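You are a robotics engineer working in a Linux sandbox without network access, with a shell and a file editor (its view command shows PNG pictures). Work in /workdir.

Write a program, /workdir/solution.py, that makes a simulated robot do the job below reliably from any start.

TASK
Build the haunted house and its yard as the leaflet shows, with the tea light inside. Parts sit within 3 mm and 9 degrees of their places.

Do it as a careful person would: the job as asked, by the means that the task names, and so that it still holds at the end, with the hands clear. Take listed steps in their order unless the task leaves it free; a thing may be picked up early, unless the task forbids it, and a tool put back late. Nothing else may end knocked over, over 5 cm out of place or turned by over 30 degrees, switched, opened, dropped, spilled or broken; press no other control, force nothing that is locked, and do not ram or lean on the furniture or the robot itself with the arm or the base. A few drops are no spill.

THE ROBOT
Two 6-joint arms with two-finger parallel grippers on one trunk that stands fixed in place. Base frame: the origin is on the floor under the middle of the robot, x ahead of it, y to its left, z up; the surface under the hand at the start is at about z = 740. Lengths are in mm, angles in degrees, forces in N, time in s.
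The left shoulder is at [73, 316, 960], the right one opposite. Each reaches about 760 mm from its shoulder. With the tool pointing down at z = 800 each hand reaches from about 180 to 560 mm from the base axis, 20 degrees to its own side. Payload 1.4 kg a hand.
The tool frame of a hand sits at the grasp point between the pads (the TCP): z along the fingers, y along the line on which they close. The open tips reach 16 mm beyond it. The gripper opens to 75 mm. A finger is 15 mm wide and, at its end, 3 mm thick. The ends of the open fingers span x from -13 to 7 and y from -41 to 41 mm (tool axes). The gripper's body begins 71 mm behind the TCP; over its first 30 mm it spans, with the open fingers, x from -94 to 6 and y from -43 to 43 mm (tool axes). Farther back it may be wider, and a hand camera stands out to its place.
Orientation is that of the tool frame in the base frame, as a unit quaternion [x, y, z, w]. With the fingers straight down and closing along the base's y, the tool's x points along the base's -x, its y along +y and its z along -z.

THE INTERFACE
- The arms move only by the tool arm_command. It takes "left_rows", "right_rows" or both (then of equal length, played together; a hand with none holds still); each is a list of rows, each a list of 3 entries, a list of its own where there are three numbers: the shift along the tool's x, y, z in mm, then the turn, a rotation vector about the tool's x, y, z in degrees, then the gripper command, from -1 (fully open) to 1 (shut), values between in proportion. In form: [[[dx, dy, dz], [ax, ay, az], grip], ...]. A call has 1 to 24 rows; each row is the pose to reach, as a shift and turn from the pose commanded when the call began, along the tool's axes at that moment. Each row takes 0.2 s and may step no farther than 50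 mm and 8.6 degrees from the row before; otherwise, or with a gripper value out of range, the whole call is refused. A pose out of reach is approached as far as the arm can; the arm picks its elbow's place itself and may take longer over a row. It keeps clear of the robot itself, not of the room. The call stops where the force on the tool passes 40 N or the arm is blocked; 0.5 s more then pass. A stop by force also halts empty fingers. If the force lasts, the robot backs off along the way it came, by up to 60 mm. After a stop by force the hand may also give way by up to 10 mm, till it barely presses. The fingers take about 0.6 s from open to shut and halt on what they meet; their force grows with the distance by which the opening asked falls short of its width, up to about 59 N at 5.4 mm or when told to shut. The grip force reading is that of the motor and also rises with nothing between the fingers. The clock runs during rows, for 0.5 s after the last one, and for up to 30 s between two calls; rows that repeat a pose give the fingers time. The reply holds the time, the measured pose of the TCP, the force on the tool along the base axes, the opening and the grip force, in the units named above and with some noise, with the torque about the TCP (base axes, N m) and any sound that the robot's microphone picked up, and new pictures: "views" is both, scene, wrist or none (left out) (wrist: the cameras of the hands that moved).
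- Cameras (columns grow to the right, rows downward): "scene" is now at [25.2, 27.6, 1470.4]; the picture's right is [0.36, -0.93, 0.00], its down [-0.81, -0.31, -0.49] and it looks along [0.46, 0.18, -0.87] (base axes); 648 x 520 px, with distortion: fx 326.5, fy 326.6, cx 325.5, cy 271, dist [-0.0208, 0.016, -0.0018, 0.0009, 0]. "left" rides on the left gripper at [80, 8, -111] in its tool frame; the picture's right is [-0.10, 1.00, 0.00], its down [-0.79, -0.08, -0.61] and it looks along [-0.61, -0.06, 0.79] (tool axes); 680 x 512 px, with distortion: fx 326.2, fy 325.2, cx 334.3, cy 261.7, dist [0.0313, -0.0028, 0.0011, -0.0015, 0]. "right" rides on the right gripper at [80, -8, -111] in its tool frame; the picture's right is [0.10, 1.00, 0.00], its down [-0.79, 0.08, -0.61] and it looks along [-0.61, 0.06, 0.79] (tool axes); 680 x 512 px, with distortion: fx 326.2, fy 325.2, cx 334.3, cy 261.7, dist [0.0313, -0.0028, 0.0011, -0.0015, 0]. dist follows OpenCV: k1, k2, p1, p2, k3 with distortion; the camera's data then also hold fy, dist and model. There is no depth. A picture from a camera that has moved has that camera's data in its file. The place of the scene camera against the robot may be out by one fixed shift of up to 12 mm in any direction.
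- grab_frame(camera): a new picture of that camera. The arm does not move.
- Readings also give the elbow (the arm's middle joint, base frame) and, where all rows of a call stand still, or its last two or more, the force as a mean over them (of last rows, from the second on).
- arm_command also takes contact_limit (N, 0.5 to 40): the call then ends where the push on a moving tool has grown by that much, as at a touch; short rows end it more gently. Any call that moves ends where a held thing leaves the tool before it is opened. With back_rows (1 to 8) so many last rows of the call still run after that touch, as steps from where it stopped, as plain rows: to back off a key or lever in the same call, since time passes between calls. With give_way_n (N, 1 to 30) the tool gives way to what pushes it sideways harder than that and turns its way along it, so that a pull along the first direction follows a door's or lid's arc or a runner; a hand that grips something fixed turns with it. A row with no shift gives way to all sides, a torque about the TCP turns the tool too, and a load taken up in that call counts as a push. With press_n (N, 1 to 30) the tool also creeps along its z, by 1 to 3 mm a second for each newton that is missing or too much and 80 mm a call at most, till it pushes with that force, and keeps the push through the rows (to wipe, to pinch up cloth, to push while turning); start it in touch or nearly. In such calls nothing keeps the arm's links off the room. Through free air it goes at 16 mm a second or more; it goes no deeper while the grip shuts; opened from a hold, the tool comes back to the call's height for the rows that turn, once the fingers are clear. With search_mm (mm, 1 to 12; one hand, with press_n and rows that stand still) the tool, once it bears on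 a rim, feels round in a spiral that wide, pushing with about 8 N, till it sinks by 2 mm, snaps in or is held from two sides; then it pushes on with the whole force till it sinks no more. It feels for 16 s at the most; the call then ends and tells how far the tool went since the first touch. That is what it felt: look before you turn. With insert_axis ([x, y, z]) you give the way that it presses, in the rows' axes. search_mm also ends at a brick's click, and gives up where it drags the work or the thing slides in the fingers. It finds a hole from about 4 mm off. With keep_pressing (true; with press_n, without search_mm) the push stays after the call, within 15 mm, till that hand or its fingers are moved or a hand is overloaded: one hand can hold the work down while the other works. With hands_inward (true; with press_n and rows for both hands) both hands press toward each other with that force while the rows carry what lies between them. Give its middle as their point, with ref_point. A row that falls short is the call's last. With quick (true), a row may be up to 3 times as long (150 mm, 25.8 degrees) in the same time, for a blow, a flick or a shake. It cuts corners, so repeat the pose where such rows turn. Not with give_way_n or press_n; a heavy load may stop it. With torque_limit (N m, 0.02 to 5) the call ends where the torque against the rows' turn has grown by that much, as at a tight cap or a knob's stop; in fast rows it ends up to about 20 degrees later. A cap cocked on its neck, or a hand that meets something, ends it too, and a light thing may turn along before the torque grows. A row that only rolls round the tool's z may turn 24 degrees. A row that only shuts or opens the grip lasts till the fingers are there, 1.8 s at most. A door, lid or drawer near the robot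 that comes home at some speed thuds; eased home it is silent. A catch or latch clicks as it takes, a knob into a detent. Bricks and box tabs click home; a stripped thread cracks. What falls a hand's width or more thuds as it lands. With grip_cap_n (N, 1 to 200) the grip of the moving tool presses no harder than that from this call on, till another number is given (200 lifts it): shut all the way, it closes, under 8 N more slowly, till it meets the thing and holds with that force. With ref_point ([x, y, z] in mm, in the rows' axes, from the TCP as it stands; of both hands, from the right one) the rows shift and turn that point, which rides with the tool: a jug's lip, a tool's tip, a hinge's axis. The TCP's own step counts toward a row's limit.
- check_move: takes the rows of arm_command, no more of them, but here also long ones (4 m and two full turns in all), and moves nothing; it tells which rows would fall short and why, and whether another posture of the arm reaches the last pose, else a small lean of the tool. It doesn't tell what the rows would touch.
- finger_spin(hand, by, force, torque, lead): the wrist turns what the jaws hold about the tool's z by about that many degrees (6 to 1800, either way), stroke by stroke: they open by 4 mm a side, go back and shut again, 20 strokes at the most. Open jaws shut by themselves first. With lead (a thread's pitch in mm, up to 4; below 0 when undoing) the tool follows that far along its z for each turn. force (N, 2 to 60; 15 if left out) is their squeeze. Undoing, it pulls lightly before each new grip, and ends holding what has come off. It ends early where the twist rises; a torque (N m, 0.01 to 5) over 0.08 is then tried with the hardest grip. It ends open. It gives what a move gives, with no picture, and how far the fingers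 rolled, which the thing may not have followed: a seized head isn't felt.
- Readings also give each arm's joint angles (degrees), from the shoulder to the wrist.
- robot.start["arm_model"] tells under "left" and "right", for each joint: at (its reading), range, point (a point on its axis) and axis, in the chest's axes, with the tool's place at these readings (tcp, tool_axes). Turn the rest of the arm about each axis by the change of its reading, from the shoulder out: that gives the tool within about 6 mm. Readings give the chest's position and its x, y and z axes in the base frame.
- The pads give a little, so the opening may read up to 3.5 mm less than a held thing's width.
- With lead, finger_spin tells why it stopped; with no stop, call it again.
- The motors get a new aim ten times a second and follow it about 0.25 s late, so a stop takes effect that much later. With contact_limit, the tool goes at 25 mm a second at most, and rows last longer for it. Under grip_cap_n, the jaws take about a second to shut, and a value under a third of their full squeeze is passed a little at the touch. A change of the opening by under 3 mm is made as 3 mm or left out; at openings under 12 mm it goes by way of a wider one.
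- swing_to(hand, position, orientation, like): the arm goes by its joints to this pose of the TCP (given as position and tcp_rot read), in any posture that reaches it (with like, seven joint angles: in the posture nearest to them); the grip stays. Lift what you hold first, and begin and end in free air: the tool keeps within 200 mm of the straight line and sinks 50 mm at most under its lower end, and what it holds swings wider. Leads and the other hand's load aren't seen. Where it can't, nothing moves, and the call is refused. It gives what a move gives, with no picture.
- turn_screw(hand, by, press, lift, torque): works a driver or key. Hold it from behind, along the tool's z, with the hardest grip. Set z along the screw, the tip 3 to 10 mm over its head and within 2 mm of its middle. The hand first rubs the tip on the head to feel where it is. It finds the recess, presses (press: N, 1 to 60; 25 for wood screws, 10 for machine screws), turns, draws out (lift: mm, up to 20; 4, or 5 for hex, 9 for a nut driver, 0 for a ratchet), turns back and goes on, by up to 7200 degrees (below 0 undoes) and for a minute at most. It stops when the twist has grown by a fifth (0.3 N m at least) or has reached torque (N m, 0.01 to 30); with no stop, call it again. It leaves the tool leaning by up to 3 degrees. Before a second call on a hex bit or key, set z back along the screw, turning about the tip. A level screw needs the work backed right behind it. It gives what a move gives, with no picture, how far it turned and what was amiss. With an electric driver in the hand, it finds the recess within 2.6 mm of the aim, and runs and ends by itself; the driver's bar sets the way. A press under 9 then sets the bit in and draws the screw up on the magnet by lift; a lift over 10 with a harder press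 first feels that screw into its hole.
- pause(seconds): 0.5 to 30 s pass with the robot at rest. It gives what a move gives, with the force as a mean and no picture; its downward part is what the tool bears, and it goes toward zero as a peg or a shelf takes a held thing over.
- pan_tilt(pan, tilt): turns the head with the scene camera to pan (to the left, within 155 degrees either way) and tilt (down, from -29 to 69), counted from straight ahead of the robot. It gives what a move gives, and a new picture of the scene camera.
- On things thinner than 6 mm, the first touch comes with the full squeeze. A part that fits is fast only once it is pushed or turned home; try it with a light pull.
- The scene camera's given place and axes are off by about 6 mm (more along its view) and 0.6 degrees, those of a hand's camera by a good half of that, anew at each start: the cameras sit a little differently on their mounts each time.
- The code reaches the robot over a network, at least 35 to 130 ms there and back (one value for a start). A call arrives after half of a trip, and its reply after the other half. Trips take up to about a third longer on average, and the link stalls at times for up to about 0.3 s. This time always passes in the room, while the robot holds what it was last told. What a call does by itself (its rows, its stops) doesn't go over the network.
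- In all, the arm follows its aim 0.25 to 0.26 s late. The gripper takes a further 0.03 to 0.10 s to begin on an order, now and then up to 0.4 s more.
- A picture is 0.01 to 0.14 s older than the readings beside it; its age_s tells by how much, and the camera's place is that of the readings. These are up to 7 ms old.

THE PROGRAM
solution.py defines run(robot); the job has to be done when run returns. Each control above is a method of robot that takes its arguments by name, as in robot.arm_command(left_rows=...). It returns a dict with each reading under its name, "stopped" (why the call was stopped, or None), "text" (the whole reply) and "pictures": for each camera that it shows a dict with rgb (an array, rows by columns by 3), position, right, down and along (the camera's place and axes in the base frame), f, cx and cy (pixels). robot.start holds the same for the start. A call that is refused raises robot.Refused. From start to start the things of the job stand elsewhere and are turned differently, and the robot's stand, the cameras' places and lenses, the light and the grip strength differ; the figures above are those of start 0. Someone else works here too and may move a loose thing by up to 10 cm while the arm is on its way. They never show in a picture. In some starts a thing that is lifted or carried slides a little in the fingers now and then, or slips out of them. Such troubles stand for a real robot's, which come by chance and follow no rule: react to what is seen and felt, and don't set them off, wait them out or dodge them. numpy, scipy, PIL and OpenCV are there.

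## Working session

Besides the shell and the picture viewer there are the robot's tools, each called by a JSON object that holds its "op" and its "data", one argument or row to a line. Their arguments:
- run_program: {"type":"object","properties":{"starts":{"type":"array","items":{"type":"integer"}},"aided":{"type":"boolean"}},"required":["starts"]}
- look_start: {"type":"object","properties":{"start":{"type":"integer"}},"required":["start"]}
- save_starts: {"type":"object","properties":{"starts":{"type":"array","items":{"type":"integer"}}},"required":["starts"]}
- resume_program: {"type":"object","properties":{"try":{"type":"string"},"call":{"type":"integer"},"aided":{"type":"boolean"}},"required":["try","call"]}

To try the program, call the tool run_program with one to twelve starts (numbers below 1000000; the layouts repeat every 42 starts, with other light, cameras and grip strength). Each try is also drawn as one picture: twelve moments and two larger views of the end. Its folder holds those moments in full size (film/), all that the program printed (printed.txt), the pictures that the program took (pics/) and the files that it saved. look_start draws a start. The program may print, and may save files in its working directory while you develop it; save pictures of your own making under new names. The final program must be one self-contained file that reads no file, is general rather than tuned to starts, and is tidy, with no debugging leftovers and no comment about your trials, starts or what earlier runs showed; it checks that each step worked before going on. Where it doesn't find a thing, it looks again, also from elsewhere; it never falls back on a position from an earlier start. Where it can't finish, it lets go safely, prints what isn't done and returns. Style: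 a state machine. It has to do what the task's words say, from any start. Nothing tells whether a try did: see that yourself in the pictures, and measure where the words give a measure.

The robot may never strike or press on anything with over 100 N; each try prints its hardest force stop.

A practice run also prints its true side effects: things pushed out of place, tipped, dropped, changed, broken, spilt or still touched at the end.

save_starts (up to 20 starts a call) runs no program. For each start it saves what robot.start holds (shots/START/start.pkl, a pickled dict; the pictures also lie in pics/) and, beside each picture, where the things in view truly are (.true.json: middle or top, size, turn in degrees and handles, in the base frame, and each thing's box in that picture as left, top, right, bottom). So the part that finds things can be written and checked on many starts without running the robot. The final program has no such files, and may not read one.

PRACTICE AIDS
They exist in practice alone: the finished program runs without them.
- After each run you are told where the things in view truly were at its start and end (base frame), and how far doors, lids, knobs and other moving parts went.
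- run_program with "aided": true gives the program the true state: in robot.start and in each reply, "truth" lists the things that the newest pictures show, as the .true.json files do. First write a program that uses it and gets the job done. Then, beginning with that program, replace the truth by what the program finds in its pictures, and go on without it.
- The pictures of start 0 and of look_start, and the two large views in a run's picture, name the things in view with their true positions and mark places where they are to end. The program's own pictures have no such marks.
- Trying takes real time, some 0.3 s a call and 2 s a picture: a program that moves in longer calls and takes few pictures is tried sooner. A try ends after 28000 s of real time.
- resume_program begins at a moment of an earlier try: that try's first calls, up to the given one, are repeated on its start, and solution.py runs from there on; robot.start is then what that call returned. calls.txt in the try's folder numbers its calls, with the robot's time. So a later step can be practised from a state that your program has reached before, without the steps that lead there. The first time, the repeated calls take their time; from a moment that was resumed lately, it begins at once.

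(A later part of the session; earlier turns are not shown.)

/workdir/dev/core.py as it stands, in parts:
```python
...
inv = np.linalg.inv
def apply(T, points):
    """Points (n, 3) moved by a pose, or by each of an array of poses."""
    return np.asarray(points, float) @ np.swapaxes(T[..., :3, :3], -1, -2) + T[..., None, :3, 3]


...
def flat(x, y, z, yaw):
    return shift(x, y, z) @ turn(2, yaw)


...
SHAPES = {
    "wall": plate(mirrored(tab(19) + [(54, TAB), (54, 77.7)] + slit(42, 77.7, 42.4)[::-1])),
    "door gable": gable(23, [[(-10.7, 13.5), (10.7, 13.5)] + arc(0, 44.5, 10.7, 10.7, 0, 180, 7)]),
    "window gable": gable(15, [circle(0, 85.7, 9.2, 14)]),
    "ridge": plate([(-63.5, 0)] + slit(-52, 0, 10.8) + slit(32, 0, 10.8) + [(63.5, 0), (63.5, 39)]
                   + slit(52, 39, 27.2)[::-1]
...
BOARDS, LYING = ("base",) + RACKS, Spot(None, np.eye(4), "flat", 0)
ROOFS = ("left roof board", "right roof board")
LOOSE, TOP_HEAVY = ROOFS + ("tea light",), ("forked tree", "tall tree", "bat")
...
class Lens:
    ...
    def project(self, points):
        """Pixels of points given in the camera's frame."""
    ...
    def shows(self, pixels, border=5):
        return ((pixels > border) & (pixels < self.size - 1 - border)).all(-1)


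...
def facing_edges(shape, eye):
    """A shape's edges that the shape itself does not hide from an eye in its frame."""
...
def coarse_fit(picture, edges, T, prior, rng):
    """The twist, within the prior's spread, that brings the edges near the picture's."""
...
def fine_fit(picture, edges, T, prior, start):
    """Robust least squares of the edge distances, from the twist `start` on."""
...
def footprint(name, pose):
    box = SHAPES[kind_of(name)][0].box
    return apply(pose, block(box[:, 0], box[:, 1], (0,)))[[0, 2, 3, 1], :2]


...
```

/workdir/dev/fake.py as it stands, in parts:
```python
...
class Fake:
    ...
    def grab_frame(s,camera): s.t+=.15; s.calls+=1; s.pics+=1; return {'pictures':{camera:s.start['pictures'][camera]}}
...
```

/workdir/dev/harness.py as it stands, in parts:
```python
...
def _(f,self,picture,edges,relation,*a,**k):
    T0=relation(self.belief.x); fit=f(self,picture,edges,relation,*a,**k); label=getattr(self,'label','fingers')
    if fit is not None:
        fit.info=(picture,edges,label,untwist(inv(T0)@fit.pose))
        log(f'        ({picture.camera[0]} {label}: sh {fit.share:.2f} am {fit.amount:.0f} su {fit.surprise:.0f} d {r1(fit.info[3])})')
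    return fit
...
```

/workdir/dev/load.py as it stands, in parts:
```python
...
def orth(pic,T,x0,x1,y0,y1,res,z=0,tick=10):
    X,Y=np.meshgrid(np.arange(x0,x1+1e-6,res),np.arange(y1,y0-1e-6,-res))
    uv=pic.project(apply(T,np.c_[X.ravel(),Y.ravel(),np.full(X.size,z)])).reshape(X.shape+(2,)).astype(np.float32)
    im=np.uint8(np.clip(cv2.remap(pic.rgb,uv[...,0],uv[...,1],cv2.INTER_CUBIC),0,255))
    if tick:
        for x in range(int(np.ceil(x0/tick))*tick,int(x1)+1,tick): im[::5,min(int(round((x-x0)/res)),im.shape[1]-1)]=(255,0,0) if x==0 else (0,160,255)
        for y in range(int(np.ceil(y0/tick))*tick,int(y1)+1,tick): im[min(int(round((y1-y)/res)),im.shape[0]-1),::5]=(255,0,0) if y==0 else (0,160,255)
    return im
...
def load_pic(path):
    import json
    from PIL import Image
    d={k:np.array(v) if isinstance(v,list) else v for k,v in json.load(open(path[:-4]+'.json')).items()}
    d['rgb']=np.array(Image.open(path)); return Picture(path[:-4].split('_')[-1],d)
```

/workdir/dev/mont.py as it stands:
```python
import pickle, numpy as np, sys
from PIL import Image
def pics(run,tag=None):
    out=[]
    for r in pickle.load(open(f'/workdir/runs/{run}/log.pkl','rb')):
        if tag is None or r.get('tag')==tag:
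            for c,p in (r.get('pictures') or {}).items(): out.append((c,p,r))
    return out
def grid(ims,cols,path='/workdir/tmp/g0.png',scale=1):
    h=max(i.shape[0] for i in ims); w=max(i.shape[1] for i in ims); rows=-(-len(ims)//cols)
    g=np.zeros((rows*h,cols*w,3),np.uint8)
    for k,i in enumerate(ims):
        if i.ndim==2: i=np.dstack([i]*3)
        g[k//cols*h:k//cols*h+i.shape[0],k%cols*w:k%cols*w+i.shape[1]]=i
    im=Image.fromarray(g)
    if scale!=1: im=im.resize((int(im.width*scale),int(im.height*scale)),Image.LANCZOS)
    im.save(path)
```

```bash
cd /workdir/dev; cat > ortho.py <<'E'
"""ortho.py RUN x y yaw pic... : top views of the base plane, base fitted in each picture"""
from load import *
import json
R=glob.glob('/workdir/runs/'+sys.argv[1])[0]+'/pics/'; base=flat(*map(float,sys.argv[2:4]),752,float(sys.argv[4])); rng=np.random.default_rng(0); ims=[]
for n in sys.argv[5:]:
    f=glob.glob(R+f'{int(n):03d}_*.png')[0]; p=load_pic(f); T=inv(p.given)@base
    prior=np.diag(np.square([10,10,6,2,2,2.]))
    for _ in range(2):
        e=facing_edges(SHAPES['base'],inv(T)[:3,3]); px=p.project(apply(T,e.points)); e=e[p.shows(px)&(apply(T,e.points)[:,2]>20)]
        fit=fine_fit(p,e,T,prior,coarse_fit(p,e,T,prior,rng)); T=fit.pose; prior=prior/4
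    im=orth(p,T,-130,130,-130,130,0.7,z=1,tick=0)
    for poly,col in ((footprint('left roof board',flat(-55,-62,0,90)),(0,255,0)),(footprint('base',np.eye(4)),(0,200,255))):
        cv2.polylines(im,[np.int32(np.c_[poly[:,0]+130,130-poly[:,1]]/0.7)],True,col,1)
    cv2.putText(im,f.split('/')[-1][:-4]+f' {fit.share:.2f}',(4,20),0,.6,(255,0,0),2); ims.append(im[...,::-1])
while len(ims)%4: ims.append(ims[0]*0)
cv2.imwrite('/workdir/tmp/g0.png',np.vstack([np.hstack(ims[i:i+4]) for i in range(0,len(ims),4)]))
E
python3 ortho.py 027_start350 466 -17 -79 106 108 139 169 171 206 220 244
```

```text
(no output)
```

View /workdir/tmp/g0.png

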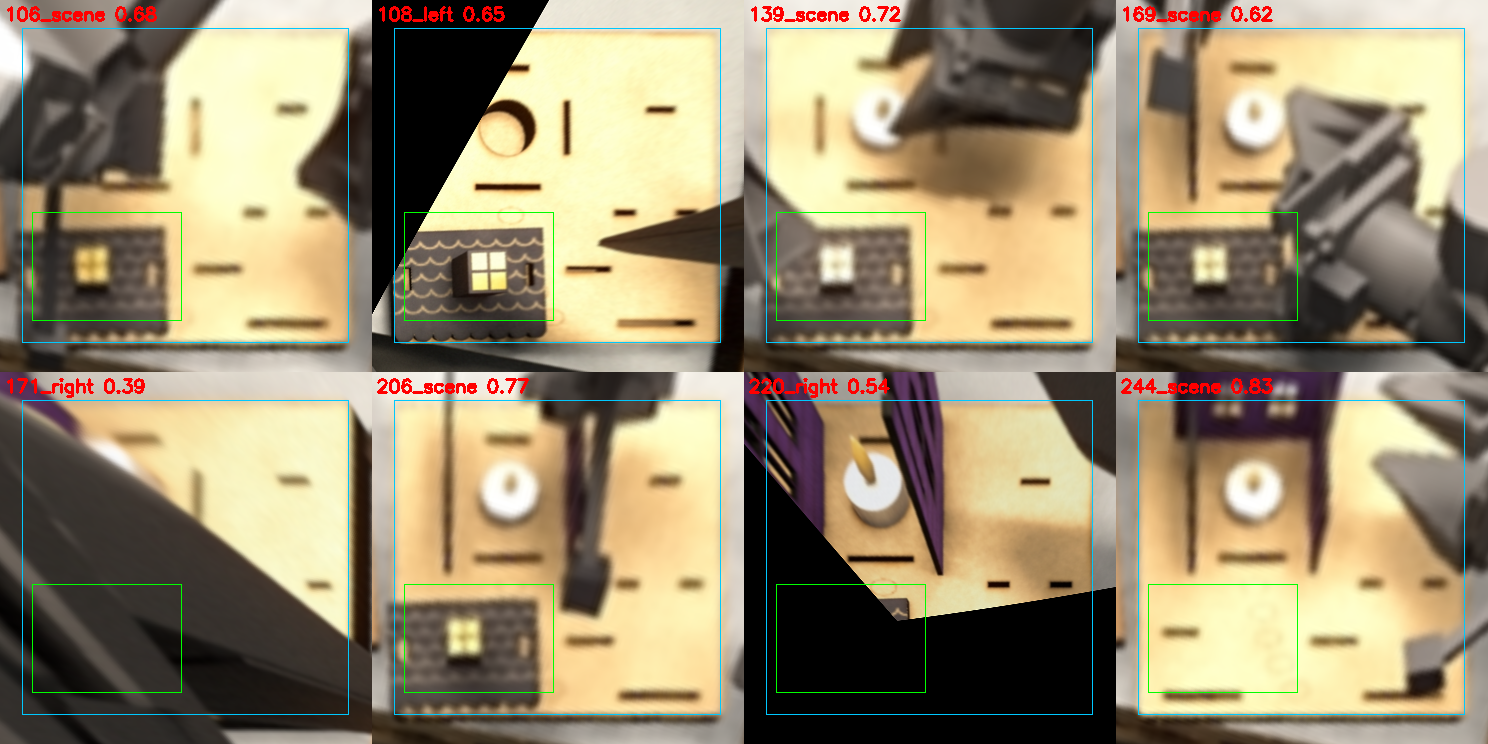

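```bash
cd /workdir/runs; for d in 02[0-6]_*; do echo "$d L$(( ${d#*start} % 42 )): $(grep -E 'moved|not where' $d/printed.txt | cut -c1-60 | head -4 | tr '\n' ';') | $(grep -E 'to stop (base|right rack) \[-?(55|0|72|70)\.0 -?(62|50|45|70)' $d/log.txt 2>/dev/null| sed -E 's/ +([0-9.]+) #[0-9]+ +hop (.*) (left|right) grasp.*to stop/\1 \2/' | tr '\n' ';')"; done | cut -c1-260; cd ../dev; python3 ortho.py 027_start350 586 -40 -89 86 90 92 94 96
```

```text
020_start0 L0:  | 
020_start12 L12: 162 fit: the base is not where it was;207 fit: the right rack is not where it was; | 
020_start13 L13:  | 
020_start15 L15:  | 
020_start17 L17:  | 
020_start34 L34:  | 
020_start39 L39:  | 
020_start6 L6:  | 
021_start10 L10:  | 57.0 tea light base [55.0 -62.0];
021_start16 L16:  | 59.0 tea light base [55.0 -62.0];
021_start19 L19:  | 
021_start20 L20:  | 
021_start21 L21: 97 calibrate: the right roof board is not where it was; | 
021_start22 L22: 78 pick: the tea light is not where it was; | 56.0 tea light right rack [-70.0 -70.0];74.5 tea light right rack [-70.0 -70.0];89.6 tea light right rack [-70.0 -70.0];
021_start24 L24:  | 
021_start7 L7:  | 
021_start8 L8:  | 
021_start9 L9:  | 
022_start126 L0: 279 pick: the left rack is not where it was;880 fit: the base is not where it was; | 
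022_start129 L3: 102 pick: the tea light is not where it was; | 87.3 tea light base [55.0 -62.0];113.7 tea light base [55.0 -62.0];490.3 left roof board base [55.0 -62.0];
022_start131 L5:  | 423.3 left roof board base [0.0 -62.0];
022_start136 L10:  | 
022_start137 L11: 625 pick: the base is not where it was;639 pick: the base is not where it was; | 50.1 right roof board base [-55.0 -62.0];616.2 right roof board base [55.0 -62.0];632.2 right roof board base [55.0 -62.0];643.8 right roof board base [55.0 -62.
022_start139 L13: 62 pick: the tea light has moved; | 
022_start140 L14: 636 pick: the base is not where it was; | 174.5 left roof board base [-55.0 -62.0];627.3 left roof board base [0.0 -62.0];646.0 left roof board base [0.0 -62.0];669.4 left roof board base [0.0 -62.0];685.4 left roof board base [0.0 -62.0];
022_start150 L24: 94 arrange: the base is not where it was; | 390.9 left roof board base [55.0 -62.0];
022_start151 L25:  | 50.9 right roof board base [-55.0 -62.0];
022_start153 L27: 81 calibrate: the left roof board is not where it was; | 
022_start159 L33:  | 
022_start164 L38:  | 
023_start150 L24:  | 
024_start170 L2:  | 
024_start182 L14:  | 156.1 left roof board base [-55.0 -62.0];
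024_start186 L18: 642 pick: the left rack is not where it was; | 836.2 right roof board base [72.0 -50.0];
024_start191 L23: 574 fit: the base is not where it was;694 fit: the base is not where it was; | 125.5 right roof board base [0.0 -62.0];
024_start194 L26: 296 fit: the base is not where it was;349 fit: the base is not where it was;388 fit: the base is not where it was;426 fit: the base is not where it was; | 
024_start196 L28:  | 432.2 left roof board base [55.0 -62.0];
024_start197 L29:  | 70.3 tea light base [55.0 -62.0];
024_start198 L30:  | 54.1 tea light base [55.0 -62.0];
024_start199 L31:  | 58.6 right roof board base [-55.0 -62.0];
024_start200 L32:  | 58.9 tea light base [55.0 -62.0];
024_start201 L33: 358 pick: the left rack is not where it was; | 456.3 left roof board base [55.0 -62.0];
024_start208 L40: 432 pick: the left roof board has moved; | 360.8 left roof board base [55.0 -62.0];
025_start212 L2:  | 60.5 tea light base [72.0 -50.0];
025_start228 L18: 257 pick: the left rack is not where it was; | 
025_start233 L23:  | 138.9 right roof board base [0.0 -62.0];
025_start236 L26:  | 
025_start238 L28:  | 392.8 left roof board base [55.0 -62.0];
025_start239 L29:  | 85.1 tea light base [55.0 -62.0];523.6 left roof board base [55.0 -62.0];627.6 right roof board base [55.0 -62.0];
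025_start242 L32:  | 70.0 tea light base [55.0 -62.0];
025_start243 L33:  | 377.3 left roof board base [55.0 -62.0];
025_start246 L36:  | 61.0 right roof board base [55.0 -62.0];428.3 left roof board right rack [-70.0 -70.0];
025_start247 L37:  | 
025_start250 L40:  | 334.2 left roof board base [55.0 -62.0];
025_start251 L41:  | 
026_start296 L2:  | 
026_start297 L3: 173 pick: the tea light is not where it was;193 calibrate: the tea light is not where it was;210 calibrate: the tea light is not where it was;231 calibrate: the tea light is not where it was; | 160.0 tea light base [55.0 -62.0];629.8 left roof
026_start299 L5:  | 379.1 left roof board base [0.0 -62.0];
026_start305 L11:  | 51.6 right roof board base [-55.0 -62.0];482.9 right roof board base [55.0 -62.0];
026_start308 L14: 1548 pick: the left roof board is not where it was; | 138.9 left roof board base [-55.0 -62.0];1536.2 #1088   hop left roof board right grasp 10 cost 6.0 to stop right rack [-70.0 -70.0];1563.2 #1096   hop left roof board right grasp 12 cost 
026_start312 L18: 198 pick: the tea light has moved; | 525.2 right roof board base [72.0 -50.0];
026_start316 L22: 83 calibrate: the left roof board is not where it was; | 193.2 tea light base [72.0 -50.0];
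026_start318 L24:  | 
026_start319 L25: 432 pick: the left roof board is not where it was; | 65.5 right roof board base [-55.0 -62.0];
026_start322 L28:  | 380.7 left roof board base [55.0 -62.0];
026_start325 L31: 478 pick: the left roof board is not where it was; | 55.7 right roof board base [-55.0 -62.0];
026_start327 L33:  | 425.5 left roof board base [55.0 -62.0];
```

View /workdir/tmp/g0.png

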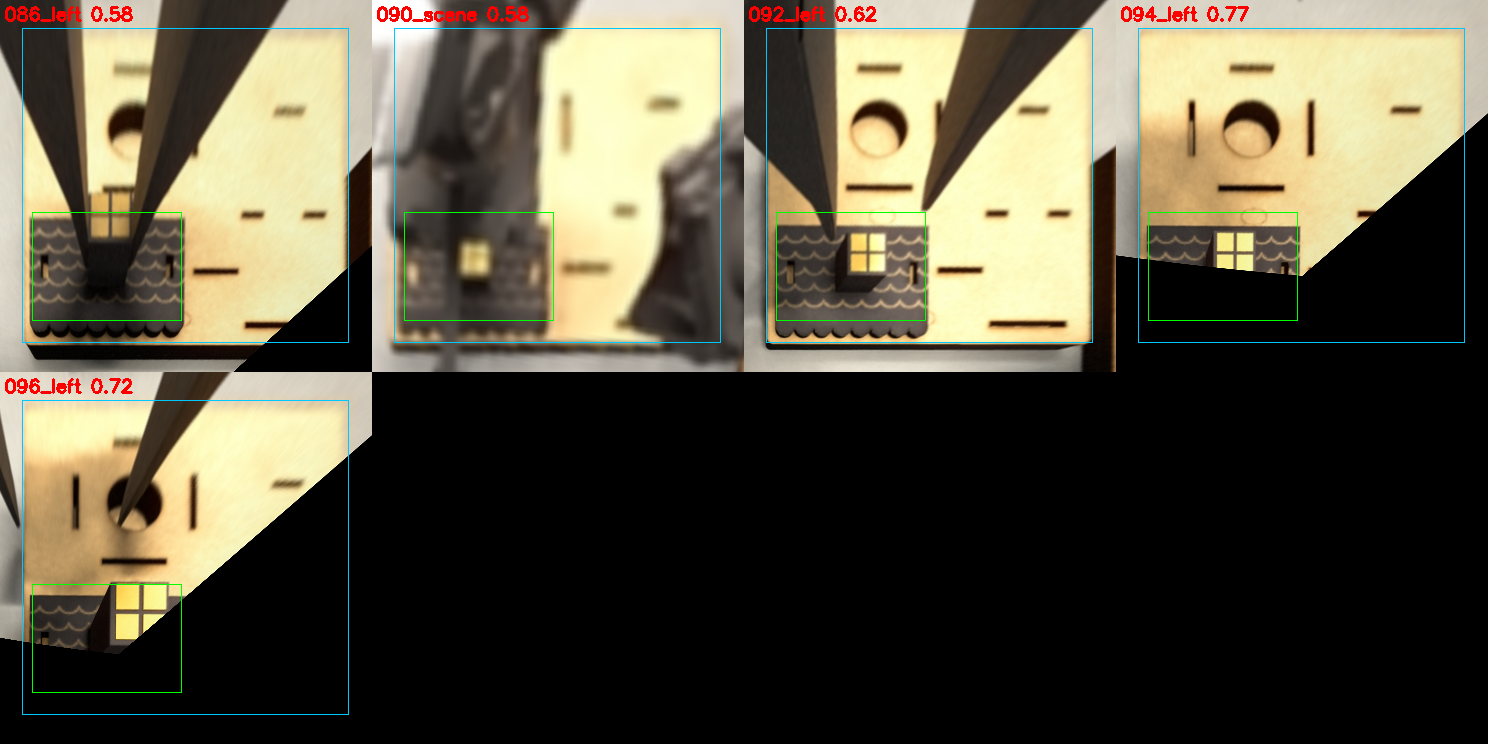

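```bash
cd /workdir/runs; for d in 026_start319 026_start325 024_start208 026_start305 025_start233 024_start182 024_start199 025_start246; do echo "== $d"; grep -E "PRINT|hop (left|right) roof|  at (left roof|right roof|base)|SOUND" $d/log.txt | awk '{k=$0; sub(/^ *[0-9.]+ #[0-9]+ +/,"",k); if(!(k in s)){s[k]=1; print}}' | cut -c1-120 | head -24; done 2>/dev/null | head -130
```

```text
== 026_start319
   6.1 #3   at base [393.5 -39.3 752.0] yaw -4.9 tilt 0.0
   6.1 #3   at left roof board [324.3 -319.3 752.2] yaw -92.1 tilt 0.6
   6.1 #3   at right roof board [273.4 -196.1 753.5] yaw -56.4 tilt 1.1
  65.5 #26   at base [385.4 -51.7 751.8] yaw -5.2 tilt 0.0
  65.5 #26   at left roof board [313.7 -330.5 753.3] yaw -92.8 tilt 0.5
  65.5 #26   at right roof board [264.5 -208.7 753.4] yaw -56.6 tilt 0.4
  65.5 #26   hop right roof board right grasp 9 cost 6.4 to stop base [-55.0 -62.0]
 125.9 #45   at base [385.1 -51.6 751.8] yaw -5.1 tilt 0.0
 125.9 #45   at left roof board [313.7 -330.6 753.4] yaw -92.8 tilt 0.5
 125.9 #45   at right roof board [323.5 -109.7 752.3] yaw 84.8 tilt 0.5
 145.5 #58   at base [357.4 -32.8 752.0] yaw 4.1 tilt 0.0
 145.5 #58   at left roof board [313.7 -330.7 753.4] yaw -92.8 tilt 0.5
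 145.5 #58   at right roof board [305.7 -99.9 752.4] yaw 94.1 tilt 0.5
 153.2 #61   at base [357.7 -32.7 752.0] yaw 4.1 tilt 0.0
 153.2 #61   at right roof board [305.7 -99.8 751.9] yaw 94.8 tilt 0.1
 422.5 #232   hop left roof board right grasp 8 cost 0.5 to place
 432.0 #235 PRINT pick: the left roof board is not where it was
 439.8 #238   at base [358.0 -32.5 751.9] yaw 4.3 tilt 0.1
 439.8 #238   at left roof board [345.1 -331.5 751.8] yaw -93.4 tilt 0.0
 439.8 #238   at right roof board [305.5 -99.7 751.9] yaw 94.8 tilt 0.1
 443.5 #240   at left roof board [344.6 -331.6 753.1] yaw -93.4 tilt 0.7
 443.5 #240   hop left roof board right grasp 6 cost 1.7 to place
 494.0 #271   hop right roof board right grasp 1 cost 2.3 to place
1055.4 #582 PRINT The haunted house and its yard are built.
== 026_start325
   4.8 #3   at base [549.9 -30.7 752.0] yaw 3.4 tilt 0.0
   4.8 #3   at left roof board [424.6 -315.7 752.9] yaw -90.1 tilt 1.0
   4.8 #3   at right roof board [428.0 -184.0 753.1] yaw -50.4 tilt 1.0
  55.7 #26   at base [536.5 -49.8 751.8] yaw 2.8 tilt 0.0
  55.7 #26   at left roof board [408.4 -332.2 753.3] yaw -91.1 tilt 0.4
  55.7 #26   at right roof board [413.6 -202.3 753.0] yaw -51.1 tilt 0.4
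  55.7 #26   hop right roof board right grasp 9 cost 6.6 to stop base [-55.0 -62.0]
 117.5 #46   at base [537.3 -50.2 751.8] yaw 2.9 tilt 0.0
 117.5 #46   at left roof board [408.6 -332.4 753.3] yaw -90.9 tilt 0.4
 117.5 #46   at right roof board [484.0 -114.8 752.0] yaw 93.1 tilt 0.7
 138.7 #58   at base [449.0 -48.7 752.0] yaw 12.1 tilt 0.0
 138.7 #58   at left roof board [408.5 -332.4 753.3] yaw -90.9 tilt 0.4
 138.7 #58   at right roof board [406.3 -122.8 752.1] yaw 102.1 tilt 0.6
 143.3 #60   at base [448.9 -47.6 752.0] yaw 12.1 tilt 0.0
 143.3 #60   at left roof board [408.5 -332.6 753.4] yaw -91.0 tilt 0.4
 143.3 #60   at right roof board [401.3 -117.7 752.6] yaw 102.2 tilt 0.5
 468.2 #288   hop left roof board right grasp 10 cost 0.4 to place
 477.8 #291 PRINT pick: the left roof board is not where it was
 485.6 #294   at base [449.5 -48.8 751.8] yaw 12.3 tilt 0.1
 485.6 #294   at left roof board [394.9 -360.1 751.9] yaw -89.8 tilt 0.3
 485.6 #294   at right roof board [401.4 -117.7 752.5] yaw 102.0 tilt 0.5
 489.3 #296   at left roof board [395.0 -360.1 753.2] yaw -90.0 tilt 0.6
 489.3 #296   hop left roof board right grasp 8 cost 0.7 to place
 533.5 #322   hop right roof board right grasp 0 cost 3.3 to place
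== 024_start208
   5.1 #3   at base [453.8 30.7 752.0] yaw -91.6 tilt 0.0
   5.1 #3   at left roof board [375.8 -278.9 751.7] yaw -89.8 tilt 1.0
   5.1 #3   at right roof board [352.3 -162.8 752.0] yaw -55.1 tilt 0.9
  55.7 #26   at base [434.7 22.4 751.8] yaw -91.7 tilt 0.0
  55.7 #26   at left roof board [353.3 -290.7 753.5] yaw -90.2 tilt 0.3
  55.7 #26   at right roof board [330.7 -174.3 753.0] yaw -56.0 tilt 0.4
 360.8 #220   hop left roof board right grasp 27 cost 7.5 to stop base [55.0 -62.0]
 396.8 #240   at base [431.3 17.4 751.7] yaw -91.8 tilt 0.0
 396.8 #240   at left roof board [367.0 -37.4 751.6] yaw -2.3 tilt 0.3
 396.8 #240   at right roof board [330.8 -174.5 752.8] yaw -56.0 tilt 0.5
 396.8 #240   hop left roof board left grasp 30 cost 1.1 to place
 424.1 #250 PRINT pick: the left roof board is not between the fingers
 428.4 #253   at base [431.7 17.5 751.7] yaw -92.0 tilt 0.0
 428.4 #253   at left roof board [366.9 -37.7 751.8] yaw -2.2 tilt 0.2
 428.4 #253   hop left roof board left grasp 7 cost 1.0 to place
 432.3 #255 PRINT pick: the left roof board has moved
 432.3 #255   at base [431.3 17.6 751.7] yaw -92.0 tilt 0.0
 432.3 #255   at left roof board [390.6 -43.2 752.3] yaw 16.5 tilt 0.2
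 432.3 #255   at right roof board [330.9 -174.5 752.8] yaw -56.0 tilt 0.5
 432.3 #255   hop left roof board left grasp 32 cost 0.8 to place
 498.3 #304   hop right roof board right grasp 29 cost 0.7 to place
 683.0 #445 PRINT fit: the forked tree does not go in
1318.1 #863 PRINT fit: the ghost does not go in
2175.0 #1521 PRINT fit: the left fence does not go in
== 026_start305
   5.4 #3   at base [490.1 56.1 752.0] yaw 9.4 tilt 0.0
   5.4 #3   at left roof board [388.3 -232.2 751.8] yaw -90.4 tilt 0.4
   5.4 #3   at right roof board [383.0 -114.7 752.4] yaw 61.4 tilt 0.4
  51.6 #26   at base [500.0 46.1 751.8] yaw 9.9 tilt 0.0
  51.6 #26   at left roof board [400.5 -243.2 753.2] yaw -89.9 tilt 0.2
  51.6 #26   at right roof board [394.1 -125.2 753.1] yaw 61.4 tilt 0.2
  51.6 #26   hop right roof board right grasp 9 cost 6.5 to stop base [-55.0 -62.0]
 108.8 #45   at base [500.5 45.7 751.7] yaw 9.8 tilt 0.0
 108.8 #45   at left roof board [400.4 -243.0 753.3] yaw -89.9 tilt 0.2
 108.8 #45   at right roof board [455.9 -25.3 751.7] yaw 99.8 tilt 0.1
 129.2 #56   at base [393.4 44.9 752.0] yaw 19.6 tilt 0.0
 129.2 #56   at right roof board [361.1 -32.1 752.0] yaw 109.5 tilt 0.1
 132.6 #58   at base [393.3 45.3 752.1] yaw 19.7 tilt 0.0
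 132.6 #58   at right roof board [363.3 -31.0 752.2] yaw 111.6 tilt 0.5
 433.7 #239   hop left roof board right grasp 8 cost 0.5 to place
 482.9 #272   hop right roof board right grasp 10 cost 8.7 to stop base [55.0 -62.0]
 560.9 #324 PRINT fit: the right roof board does not go in
 605.0 #358   at base [393.5 46.6 751.9] yaw 20.2 tilt 0.0
 605.0 #358   at left roof board [318.1 63.4 843.9] yaw -159.8 tilt 41.8
 605.0 #358   at right roof board [468.5 1.7 752.4] yaw 110.8 tilt 0.2
 605.0 #358   hop right roof board left grasp 36 cost 1.5 to place
1313.6 #764 PRINT The haunted house and its yard are built.
== 025_start233
   5.8 #3   at base [305.0 7.6 752.0] yaw 93.5 tilt 0.0
   5.8 #3   at left roof board [272.0 -280.2 752.0] yaw -90.9 tilt 0.5
   5.8 #3   at right roof board [268.6 -144.7 751.8] yaw 140.5 tilt 0.6
  64.4 #27   at base [296.2 19.3 751.7] yaw 94.9 tilt 0.0
  64.4 #27   at left roof board [271.1 -268.9 753.9] yaw -89.5 tilt 0.7
  64.4 #27   at right roof board [263.6 -134.0 753.2] yaw 141.8 tilt 0.3
  97.9 #37   at base [296.7 19.3 751.7] yaw 94.8 tilt 0.0
  97.9 #37   at left roof board [271.3 -268.8 753.9] yaw -89.5 tilt 0.7
  97.9 #37   at right roof board [263.9 -133.9 753.2] yaw 141.7 tilt 0.4
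 138.9 #60   hop right roof board right grasp 30 cost 6.5 to stop base [0.0 -62.0]
 171.9 #80   at base [296.0 20.1 751.7] yaw 94.7 tilt 0.0
 171.9 #80   at left roof board [271.1 -268.8 753.8] yaw -89.6 tilt 0.7
 171.9 #80   at right roof board [357.7 24.3 751.8] yaw -175.3 tilt 0.2
 409.4 #227   hop left roof board right grasp 9 cost 0.4 to place
 448.4 #252   hop right roof board left grasp 10 cost 1.0 to place
1032.5 #592 PRINT The haunted house and its yard are built.
== 024_start182
   4.9 #3   at base [595.0 -31.6 752.0] yaw -89.6 tilt 0.0
   4.9 #3   at left roof board [417.9 -188.8 752.4] yaw 154.6 tilt 1.2
   4.9 #3   at right roof board [400.4 -335.8 752.8] yaw 80.2 tilt 0.5
  67.9 #26   at base [588.6 -41.5 751.8] yaw -89.5 tilt 0.0
  67.9 #26   at left roof board [410.7 -197.3 754.2] yaw 154.1 tilt 0.5
  67.9 #26   at right roof board [394.3 -345.4 754.5] yaw 79.7 tilt 0.5
  99.6 #37   at base [587.8 -40.9 751.8] yaw -89.3 tilt 0.0
  99.6 #37   at left roof board [410.4 -197.1 754.2] yaw 154.2 tilt 0.5
  99.6 #37   at right roof board [394.2 -345.3 754.5] yaw 79.8 tilt 0.5
 134.1 #48   at left roof board [366.2 -195.5 754.4] yaw 154.8 tilt 0.6
 134.1 #48   at right roof board [351.5 -343.8 754.5] yaw 80.4 tilt 0.6
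 156.1 #54   at base [587.7 -41.1 751.7] yaw -89.4 tilt 0.0
 156.1 #54   at left roof board [369.0 -194.8 753.1] yaw 154.6 tilt 0.5
 156.1 #54   at right roof board [354.0 -342.5 752.5] yaw 80.5 tilt 0.4
```

```bash
cd /workdir; for d in 024_start182 022_start140; do echo "== $d"; grep -E "PRINT|hop (left|right) roof|  at (left roof|base)|SOUND|TRUTH roof" runs/$d/log.txt | awk '{k=$0; sub(/^ *[0-9.]+ #[0-9]+ +/,"",k); if(!(k in s)){s[k]=1; print}}' | cut -c1-120 | sed -n 9,24p; done; grep -h SOUND runs/02[4-6]*/log.txt | cut -c1-150 | head; python3 - <<'E'
import pickle
c=pickle.load(open('/workdir/runs/026_start308/calls.pkl','rb'))
from collections import Counter
print(Counter(k for x in c for k in x[3]))
c=pickle.load(open('/workdir/runs/026_start297/calls.pkl','rb'))
print(Counter(k for x in c for k in x[3] if 'left' not in k and 'right' not in k))
E
```

```text
== 024_start182
 156.1 #54   at left roof board [369.0 -194.8 753.1] yaw 154.6 tilt 0.5
 156.1 #54   hop left roof board left grasp 16 cost 7.3 to stop base [-55.0 -62.0]
 210.8 #75   at base [587.6 -41.1 751.7] yaw -89.4 tilt 0.0
 210.8 #75   at left roof board [525.8 13.3 752.0] yaw -179.4 tilt 0.5
 228.2 #85   at base [473.3 -38.2 752.0] yaw -79.2 tilt 0.0
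 228.2 #85   at left roof board [402.5 4.2 752.2] yaw -169.0 tilt 0.5
 233.2 #87   at base [473.6 -38.4 752.0] yaw -79.4 tilt 0.0
 233.2 #87   at left roof board [396.6 11.3 752.7] yaw -170.9 tilt 0.8
 546.1 #278   hop left roof board left grasp 18 cost 1.9 to place
 586.6 #302   hop right roof board right grasp 9 cost 0.7 to place
 769.2 #432 PRINT fit: the forked tree does not go in
1449.2 #914 PRINT fit: the ghost does not go in
1652.7 #1023 PRINT The haunted house and its yard are built.
== 022_start140
 174.5 #57   at base [589.4 -44.2 751.7] yaw -89.5 tilt 0.0
 174.5 #57   at left roof board [374.3 -196.3 753.8] yaw 153.3 tilt 0.6
 174.5 #57   hop left roof board right grasp 36 cost 7.0 to stop base [-55.0 -62.0]
 256.9 #88   at base [473.7 -43.0 752.0] yaw -78.7 tilt 0.0
 256.9 #88   at left roof board [402.3 -3.2 752.1] yaw -168.9 tilt 0.1
 566.9 #274   hop left roof board left grasp 18 cost 2.4 to place
 580.9 #283 PRINT pick: the left roof board is not between the fingers
 585.4 #286   at base [473.5 -42.8 751.9] yaw -79.8 tilt 0.0
 585.4 #286   at left roof board [402.8 -1.6 752.0] yaw -170.0 tilt 0.1
 585.4 #286   hop left roof board left grasp 18 cost 4.4 to place
 600.7 #295   at base [473.8 -42.9 751.9] yaw -79.7 tilt 0.0
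 600.7 #295   at left roof board [403.1 -1.8 752.0] yaw -170.0 tilt 0.1
 600.7 #295   hop left roof board left grasp 18 cost 6.4 to place
 612.8 #304   at base [473.8 -43.0 751.9] yaw -79.7 tilt 0.0
 612.8 #304   at left roof board [403.1 -1.9 752.0] yaw -170.0 tilt 0.1
 612.8 #304   hop left roof board left grasp 18 cost 8.4 to place
Counter({'stopped': 1144, 't': 669, 'left_position': 669, 'left_tcp_rot': 669, 'left_contact_force': 669, 'left_moment': 669, 'left_grip_width': 669, 'left_gripper_force': 669, 'left_joint angles': 669, 'left_elbow': 669, 'right_position': 669, 'right_tcp_rot': 669, 'right_contact_force': 669, 'right_moment': 669, 'right_grip_width': 669, 'right_gripper_force': 669, 'right_joint angles': 669, 'right_elbow': 669, 'chest position': 669, 'chest axes': 669, 'head pan, tilt': 669, "left joints allow a turn about the tool's z of": 497, 'taken': 475, "right joints allow a turn about the tool's z of": 172, 'left_mean force': 41, 'right_mean force': 41})
Counter({'stopped': 734, 't': 474, 'chest position': 474, 'chest axes': 474, 'head pan, tilt': 474, 'taken': 260, 'heard': 1})
```

```bash
cd /workdir; python3 - <<'E'
import pickle,glob
for f in sorted(glob.glob('/workdir/runs/02*/calls.pkl')):
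    try: c=pickle.load(open(f,'rb'))
    except Exception as e: continue
    h=[(x[0],round(x[3].get('t',0)),x[3]['heard']) for x in c if 'heard' in x[3]]
    if h: print(f.split('/')[-2],h[:6])
E
dev/lg 026_start297 50 75 -mf | cut -c1-140 | head -50
```

```text
024_start194 [(182, 321, 'thud')]
026_start297 [(49, 151, 'thud')]
152#50 r jaws<let_gox2 w 14.1
154#51 r slide<withdrawx7 w 14.1
154#52 r right rack: ok sh 0.92 am 511 su 6 d [1.6 0.1 1.0 0.1 -0.0 1.1]
154#52 r right gravestone: ok sh 0.99 am 45 su 0 d [-0.2 -0.0 -0.1 -0.0 -0.0 0.0]
154#52 CALIBRATE tea light cpu 78
156#53 r travel<gox6 w 14.1
156#54 r right rack: ok sh 0.85 am 314 su 5 d [-0.6 -0.4 0.0 -0.1 -0.1 0.2]
156#54 r left roof board: ok sh 0.85 am 293 su 0 d [2.6 1.0 -0.4 0.0 0.0 1.1]
156#54 r left roof board: ok sh 0.85 am 292 su 0 d [0.0 -0.0 0.1 -0.0 0.0 -0.0]
160#55 r travel<gox7 w 14.1
160#56 r right rack: ok sh 0.87 am 444 su 1 d [0.0 -0.5 0.3 -0.1 0.0 0.0]
160#56 r right roof board: ok sh 0.85 am 297 su 0 d [1.5 -1.3 -0.2 0.2 -0.1 1.2]
160#56 r right roof board: ok sh 0.85 am 300 su 0 d [0.0 -0.0 0.3 0.2 -0.1 -0.0]
160#56 ARRANGE tea light cpu 81
160#56 PLAN tea light cpu 86
160#56 hop tea light right grasp 2 cost 8.7 to stop base [55.0 -62.0]
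160#56 PICK tea light cpu 88
173#57 r travel<gox17 w 55.5
173#58 r base: ok sh 0.89 am 309 su 3 d [-0.4 -1.9 -1.8 -0.3 -0.1 0.1]
173#58 r left rack: ok sh 0.76 am 12 su 0 d [-0.1 -0.4 -0.0 -0.0 -0.0 0.0]
173#58 r right rack: ok sh 0.87 am 421 su 4 d [0.6 0.4 0.3 -0.0 -0.0 0.1]
173#58 r tea light: NO sh 0.13 am 9 su 0 d [0.0 0.1 0.1 0.1 0.0 -0.0]
173#58 PRINT pick: the tea light is not where it was
173#58 RECOVER tea light cpu 89
173#58 SURVEY tea light cpu 89
179#59 l travel<parkx20 w 12.9
181#60 r travel<parkx9 w 55.5
181#61 s base: ok sh 0.97 am 265 su 0 d [-0.1 0.2 -0.2 -0.0 -0.0 -0.0]
181#61 s left rack: ok sh 0.86 am 611 su 5 d [-0.4 -1.5 0.2 0.1 0.0 0.2]
181#61 s right rack: ok sh 0.91 am 366 su 1 d [0.2 -0.5 0.7 0.0 -0.1 -0.0]
183#62 s base: ok sh 0.97 am 266 su 2 d [0.1 0.2 0.0 -0.1 0.0 -0.0]
183#62 s left rack: ok sh 0.88 am 653 su 1 d [0.3 0.1 0.1 0.0 0.0 0.0]
183#62 s right rack: ok sh 0.91 am 352 su 1 d [0.2 0.2 0.3 -0.0 -0.0 -0.0]
185#63 s base: ok sh 0.98 am 290 su 17 d [0.9 2.0 -0.1 -0.1 0.0 -0.1]
185#63 s left rack: ok sh 0.90 am 791 su 2 d [0.3 0.0 -0.4 0.1 -0.0 0.0]
185#63 s right rack: ok sh 0.83 am 309 su 2 d [0.1 0.5 0.1 0.0 -0.0 0.0]
185#63 s tea light: ok sh 0.55 am 5 su 4 d [1.4 -5.7 -2.5 5.6 -1.8 0.0]
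185#63 CALIBRATE tea light cpu 91
188#64 l travel<gox10 w 12.9
188#65 l base: ok sh 0.69 am 75 su 0 d [0.2 -0.7 0.1 -0.0 -0.0 -0.0]
188#65 l left rack: ok sh 0.67 am 638 su 13 d [-0.5 0.8 1.1 0.3 0.4 -0.2]
193#66 l travel<gox6 w 12.9
193#67 l left rack: ok sh 0.72 am 642 su 7 d [1.3 -0.2 0.3 -0.0 0.0 -0.2]
193#67 PRINT calibrate: the tea light is not where it was
193#67 RECOVER tea light cpu 97
193#67 SURVEY tea light cpu 97
198#68 l travel<parkx10 w 12.9
198#69 s base: ok sh 0.98 am 290 su 2 d [0.0 0.3 -0.1 -0.0 -0.0 -0.0]
198#69 s left rack: ok sh 0.90 am 785 su 1 d [-0.0 -0.2 0.0 0.0 -0.0 0.0]
198#69 s right rack: ok sh 0.86 am 328 su 1 d [0.1 0.2 0.1 -0.0 -0.0 0.0]
```

```bash
cd /workdir; ls runs | tr '\n' ' '; grep -l "resume=" runs/*/solution.py | head; for d in $(ls -d runs/* | grep -v "_start[0-9]*$"); do echo $d; head -c 400 $d/printed.txt; done | head -60; grep -n -i "resume" -r dev/*.py | head
```

```text
002_start1 005_start0 006_start0 006_start4 007_start4 008_start13 008_start4 008_start6 009_start6 010_start4 011_start4 012_start4 013_start4 014_start4 015_start13 015_start4 015_start46 015_start48 015_start55 015_start6 015_start88 015_start97 016_start0 016_start1 016_start3 016_start4 016_start46 016_start48 016_start55 016_start6 017_start0 017_start1 018_start0 018_start12 018_start13 018_start15 018_start17 018_start34 018_start35 018_start39 018_start4 018_start6 019_start0 019_start12 019_start13 019_start15 019_start17 019_start34 019_start35 019_start39 019_start4 019_start6 020_start0 020_start12 020_start13 020_start15 020_start17 020_start34 020_start39 020_start6 021_start10 021_start16 021_start19 021_start20 021_start21 021_start22 021_start24 021_start7 021_start8 021_start9 022_start126 022_start129 022_start131 022_start136 022_start137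 022_start139 022_start140 022_start150 022_start151 022_start153 022_start159 022_start164 023_start150 024_start170 024_start182 024_start186 024_start191 024_start194 024_start196 024_start197 024_start198 024_start199 024_start200 024_start201 024_start208 025_start212 025_start228 025_start233 025_start236 025_start238 025_start239 025_start242 025_start243 025_start246 025_start247 025_start250 025_start251 026_start296 026_start297 026_start299 026_start305 026_start308 026_start312 026_start316 026_start318 026_start319 026_start322 026_start325 026_start327 027_start339 027_start350 runs/023_start150/solution.py
dev/exp.py:8:def resume(robot,run,name):
dev/harness.py:89:def drive(robot,prepare=None,limit=1e9,resume=None):
dev/harness.py:91:    if resume: J,state,R.n=restore(resume,R); J.belief.read(robot.start)
```

```bash
cd /workdir; cat runs/023_start150/solution.py; cat runs/023_start150/printed.txt | head; head -30 runs/023_start150/log.txt | cut -c1-150; ls -la --time-style=full-iso runs/023_start150 | head; ls -ld --time-style=full-iso runs/022_start1* runs/024_start170 | cut -c30-
```

```text
import sys; sys.path.insert(0,'/workdir/dev')
from exp_roof import *
def run(robot):
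    drive(robot, trials([dict(want=(-0.5,-1.8),depth=-0.7,press=1.0,pulls=(1.4,0.8,0.8))],7), resume='/workdir/runs/022_start150/ck_0261.pkl')
696 Not done: right roof board, bat, forked tree, tall tree, left gravestone, right gravestone, pumpkin, ghost, left fence, right fence
 510.4 #262     l travel<go rows 23 lag [0.5 -0.7 -1.3] w 24.8 F [0.1 0.6 0.8] 
 510.4 #262 PRINT variant {'want': (-0.5, -1.8), 'depth': -0.7, 'press': 1.0, 'pulls': (1.4, 0.8, 0.8)}
 515.9 #263     r travel<post_watcher rows 17 lag [-2.0 3.2 -0.5] w 34.0 F [-4.3 -0.3 2.6] 
 515.9 #264         (r base: sh 0.88 am 673 su 6 d [-0.8 2.0 -1.5 0.1 -0.0 -0.2])
 515.9 #264       r base: ok sh 0.88 am 673 su 6 d [-0.8 2.0 -1.5 0.1 -0.0 -0.2]
 515.9 #264         (r window gable: sh 0.84 am 137 su 0 d [0.1 0.1 -0.0 0.0 0.0 0.0])
 515.9 #264       r window gable: ok sh 0.84 am 137 su 0 d [0.1 0.1 -0.0 0.0 0.0 0.0]
 515.9 #264         (r door gable: sh 0.68 am 17 su 1 d [-0.2 -0.0 0.1 -0.0 0.0 -0.1])
 515.9 #264       r door gable: ok sh 0.68 am 17 su 1 d [-0.2 -0.0 0.1 -0.0 0.0 -0.1]
 515.9 #264         (r right roof board: sh 0.67 am 129 su 3 d [-0.8 1.5 0.8 -1.0 0.1 -0.0])
 515.9 #264         (r right roof board: sh 0.67 am 128 su 1 d [-0.8 1.9 1.3 -1.3 0.1 -0.1])
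 515.9 #264       r right roof board: ok sh 0.67 am 129 su 3 d [-0.8 1.5 0.8 -1.0 0.1 -0.0]
 515.9 #265         (l base: sh 0.76 am 544 su 4 d [-0.0 -1.3 -0.3 -0.0 -0.0 0.2])
 515.9 #265       l base: ok sh 0.76 am 544 su 4 d [-0.0 -1.3 -0.3 -0.0 -0.0 0.2]
 515.9 #265         (l door gable: sh 0.94 am 129 su 1 d [-0.1 -0.1 0.1 -0.1 0.0 -0.0])
 515.9 #265       l door gable: ok sh 0.94 am 129 su 1 d [-0.1 -0.1 0.1 -0.1 0.0 -0.0]
 515.9 #265         (l right roof board: sh 0.59 am 159 su 3 d [0.1 0.5 0.4 0.3 -0.2 0.1])
 515.9 #265         (l right roof board: sh 0.62 am 167 su 1 d [0.1 0.7 0.7 1.2 -0.0 0.0])
 515.9 #265       l right roof board: ok sh 0.59 am 159 su 3 d [0.1 0.5 0.4 0.3 -0.2 0.1]
 519.1 #266     l slide<hover rows 2 lag [2.0 1.0 -2.7] w 24.8 F [-1.0 -0.2 1.5] state [3.0 3.6 20.7 -12.1 -0.6 -0.5] edge [3.4 -2.6 5.0]
 520.0 #267     l slide<settle rows 2 lag [1.8 0.9 1.1] w 24.8 F [1.7 -2.5 -0.3] state [1.3 2.6 19.3 -12.1 -0.3 -0.4] edge [1.7 -1.6 3.6]
 521.0 #268     l slide<settle rows 2 lag [2.4 -0.2 2.5] w 24.8 F [-0.8 -0.2 -1.4] state [0.7 2.9 19.8 -11.9 -0.1 -0.1] edge [0.7 -1.9 4.2]
 522.3 #269     l slide<land rows 4 lag [2.8 -0.3 -0.6] w 24.8 F [-1.4 1.4 0.2] state [1.4 3.2 15.3 -12.0 -0.3 -0.1] edge [1.4 -2.3 -0.3]
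 523.7 #270     l follow<bear rows 4 lag [2.6 0.7 -2.2] w 24.8 F [-1.6 -0.2 1.1] state [1.1 3.0 15.2 -12.1 -0.3 -0.2] edge [1.3 -2.0 -0.5]
 523.7 #272         (r base: sh 0.87 am 586 su 1 d [0.2 0.1 0.0 -0.0 -0.0 0.0])
 523.7 #272       r base: ok sh 0.87 am 586 su 1 d [0.2 0.1 0.0 -0.0 -0.0 0.0]
 523.7 #272         (l base: sh 0.77 am 550 su 0 d [0.8 -0.6 -0.3 -0.1 -0.2 0.1])
 523.7 #272       l base: ok sh 0.77 am 550 su 0 d [0.8 -0.6 -0.3 -0.1 -0.2 0.1]
 523.7 #272         (r right roof board: sh 0.55 am 98 su 0 d [0.2 -0.0 -0.1 0.3 0.1 -0.1])
 523.7 #272       r right roof board: ok sh 0.55 am 98 su 0 d [0.2 -0.0 -0.1 0.3 0.1 -0.1]
total 2252
drwxr-xr-x   2 agent agent    4096 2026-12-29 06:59:39.619549835 +0000 .
drwxr-xr-x 123 agent agent    4096 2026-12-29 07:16:19.599597641 +0000 ..
-rw-r--r--   1 agent agent  149376 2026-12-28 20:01:50.640589702 +0000 calls.pkl
-rw-r--r--   1 agent agent   10679 1970-01-01 00:00:00.000000000 +0000 calls.txt
-rw-r--r--   1 agent agent 1277727 1970-01-01 00:00:00.000000000 +0000 film.png
-rw-r--r--   1 agent agent   10451 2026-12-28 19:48:02.408918714 +0000 fit_0264.pkl
-rw-r--r--   1 agent agent    8397 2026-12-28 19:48:07.396171477 +0000 fit_0265.pkl
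-rw-r--r--   1 agent agent    7915 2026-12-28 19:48:31.880051651 +0000 fit_0271.pkl
-rw-r--r--   1 agent agent    7010 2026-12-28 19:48:31.938497285 +0000 fit_0272.pkl
8 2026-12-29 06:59:39.623549836 +0000 runs/022_start126
8 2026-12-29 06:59:37.887549753 +0000 runs/022_start129
8 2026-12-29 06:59:37.907549754 +0000 runs/022_start131
8 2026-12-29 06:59:37.871549752 +0000 runs/022_start136
8 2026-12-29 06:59:37.935549755 +0000 runs/022_start137
8 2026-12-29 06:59:37.947549755 +0000 runs/022_start139
8 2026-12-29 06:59:37.959549756 +0000 runs/022_start140
8 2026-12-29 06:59:37.891549753 +0000 runs/022_start150
8 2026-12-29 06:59:37.895549753 +0000 runs/022_start151
8 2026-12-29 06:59:37.863549751 +0000 runs/022_start153
8 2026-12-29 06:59:37.927549754 +0000 runs/022_start159
8 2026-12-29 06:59:37.903549753 +0000 runs/022_start164
0 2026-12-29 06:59:56.647550649 +0000 runs/024_start170
```

```bash
cd /workdir; cat > solution.py <<'E'
def run(robot):
    def show(r):
        print(r.get('t'), r.get('heard'), [(x['name'], x['centre'], x.get('yaw'), x.get('tilt')) for x in r.get('truth') or [] if 'roof' in x['name'] or 'base' in x['name']])
    show(robot.start)
    for i in range(10):
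        show(robot.grab_frame(camera='scene'))
        r = robot.pause(seconds=0.5 if i < 5 else 3)
        print(r.get('t'), r.get('heard'))
E
```

```text
(no output)
```

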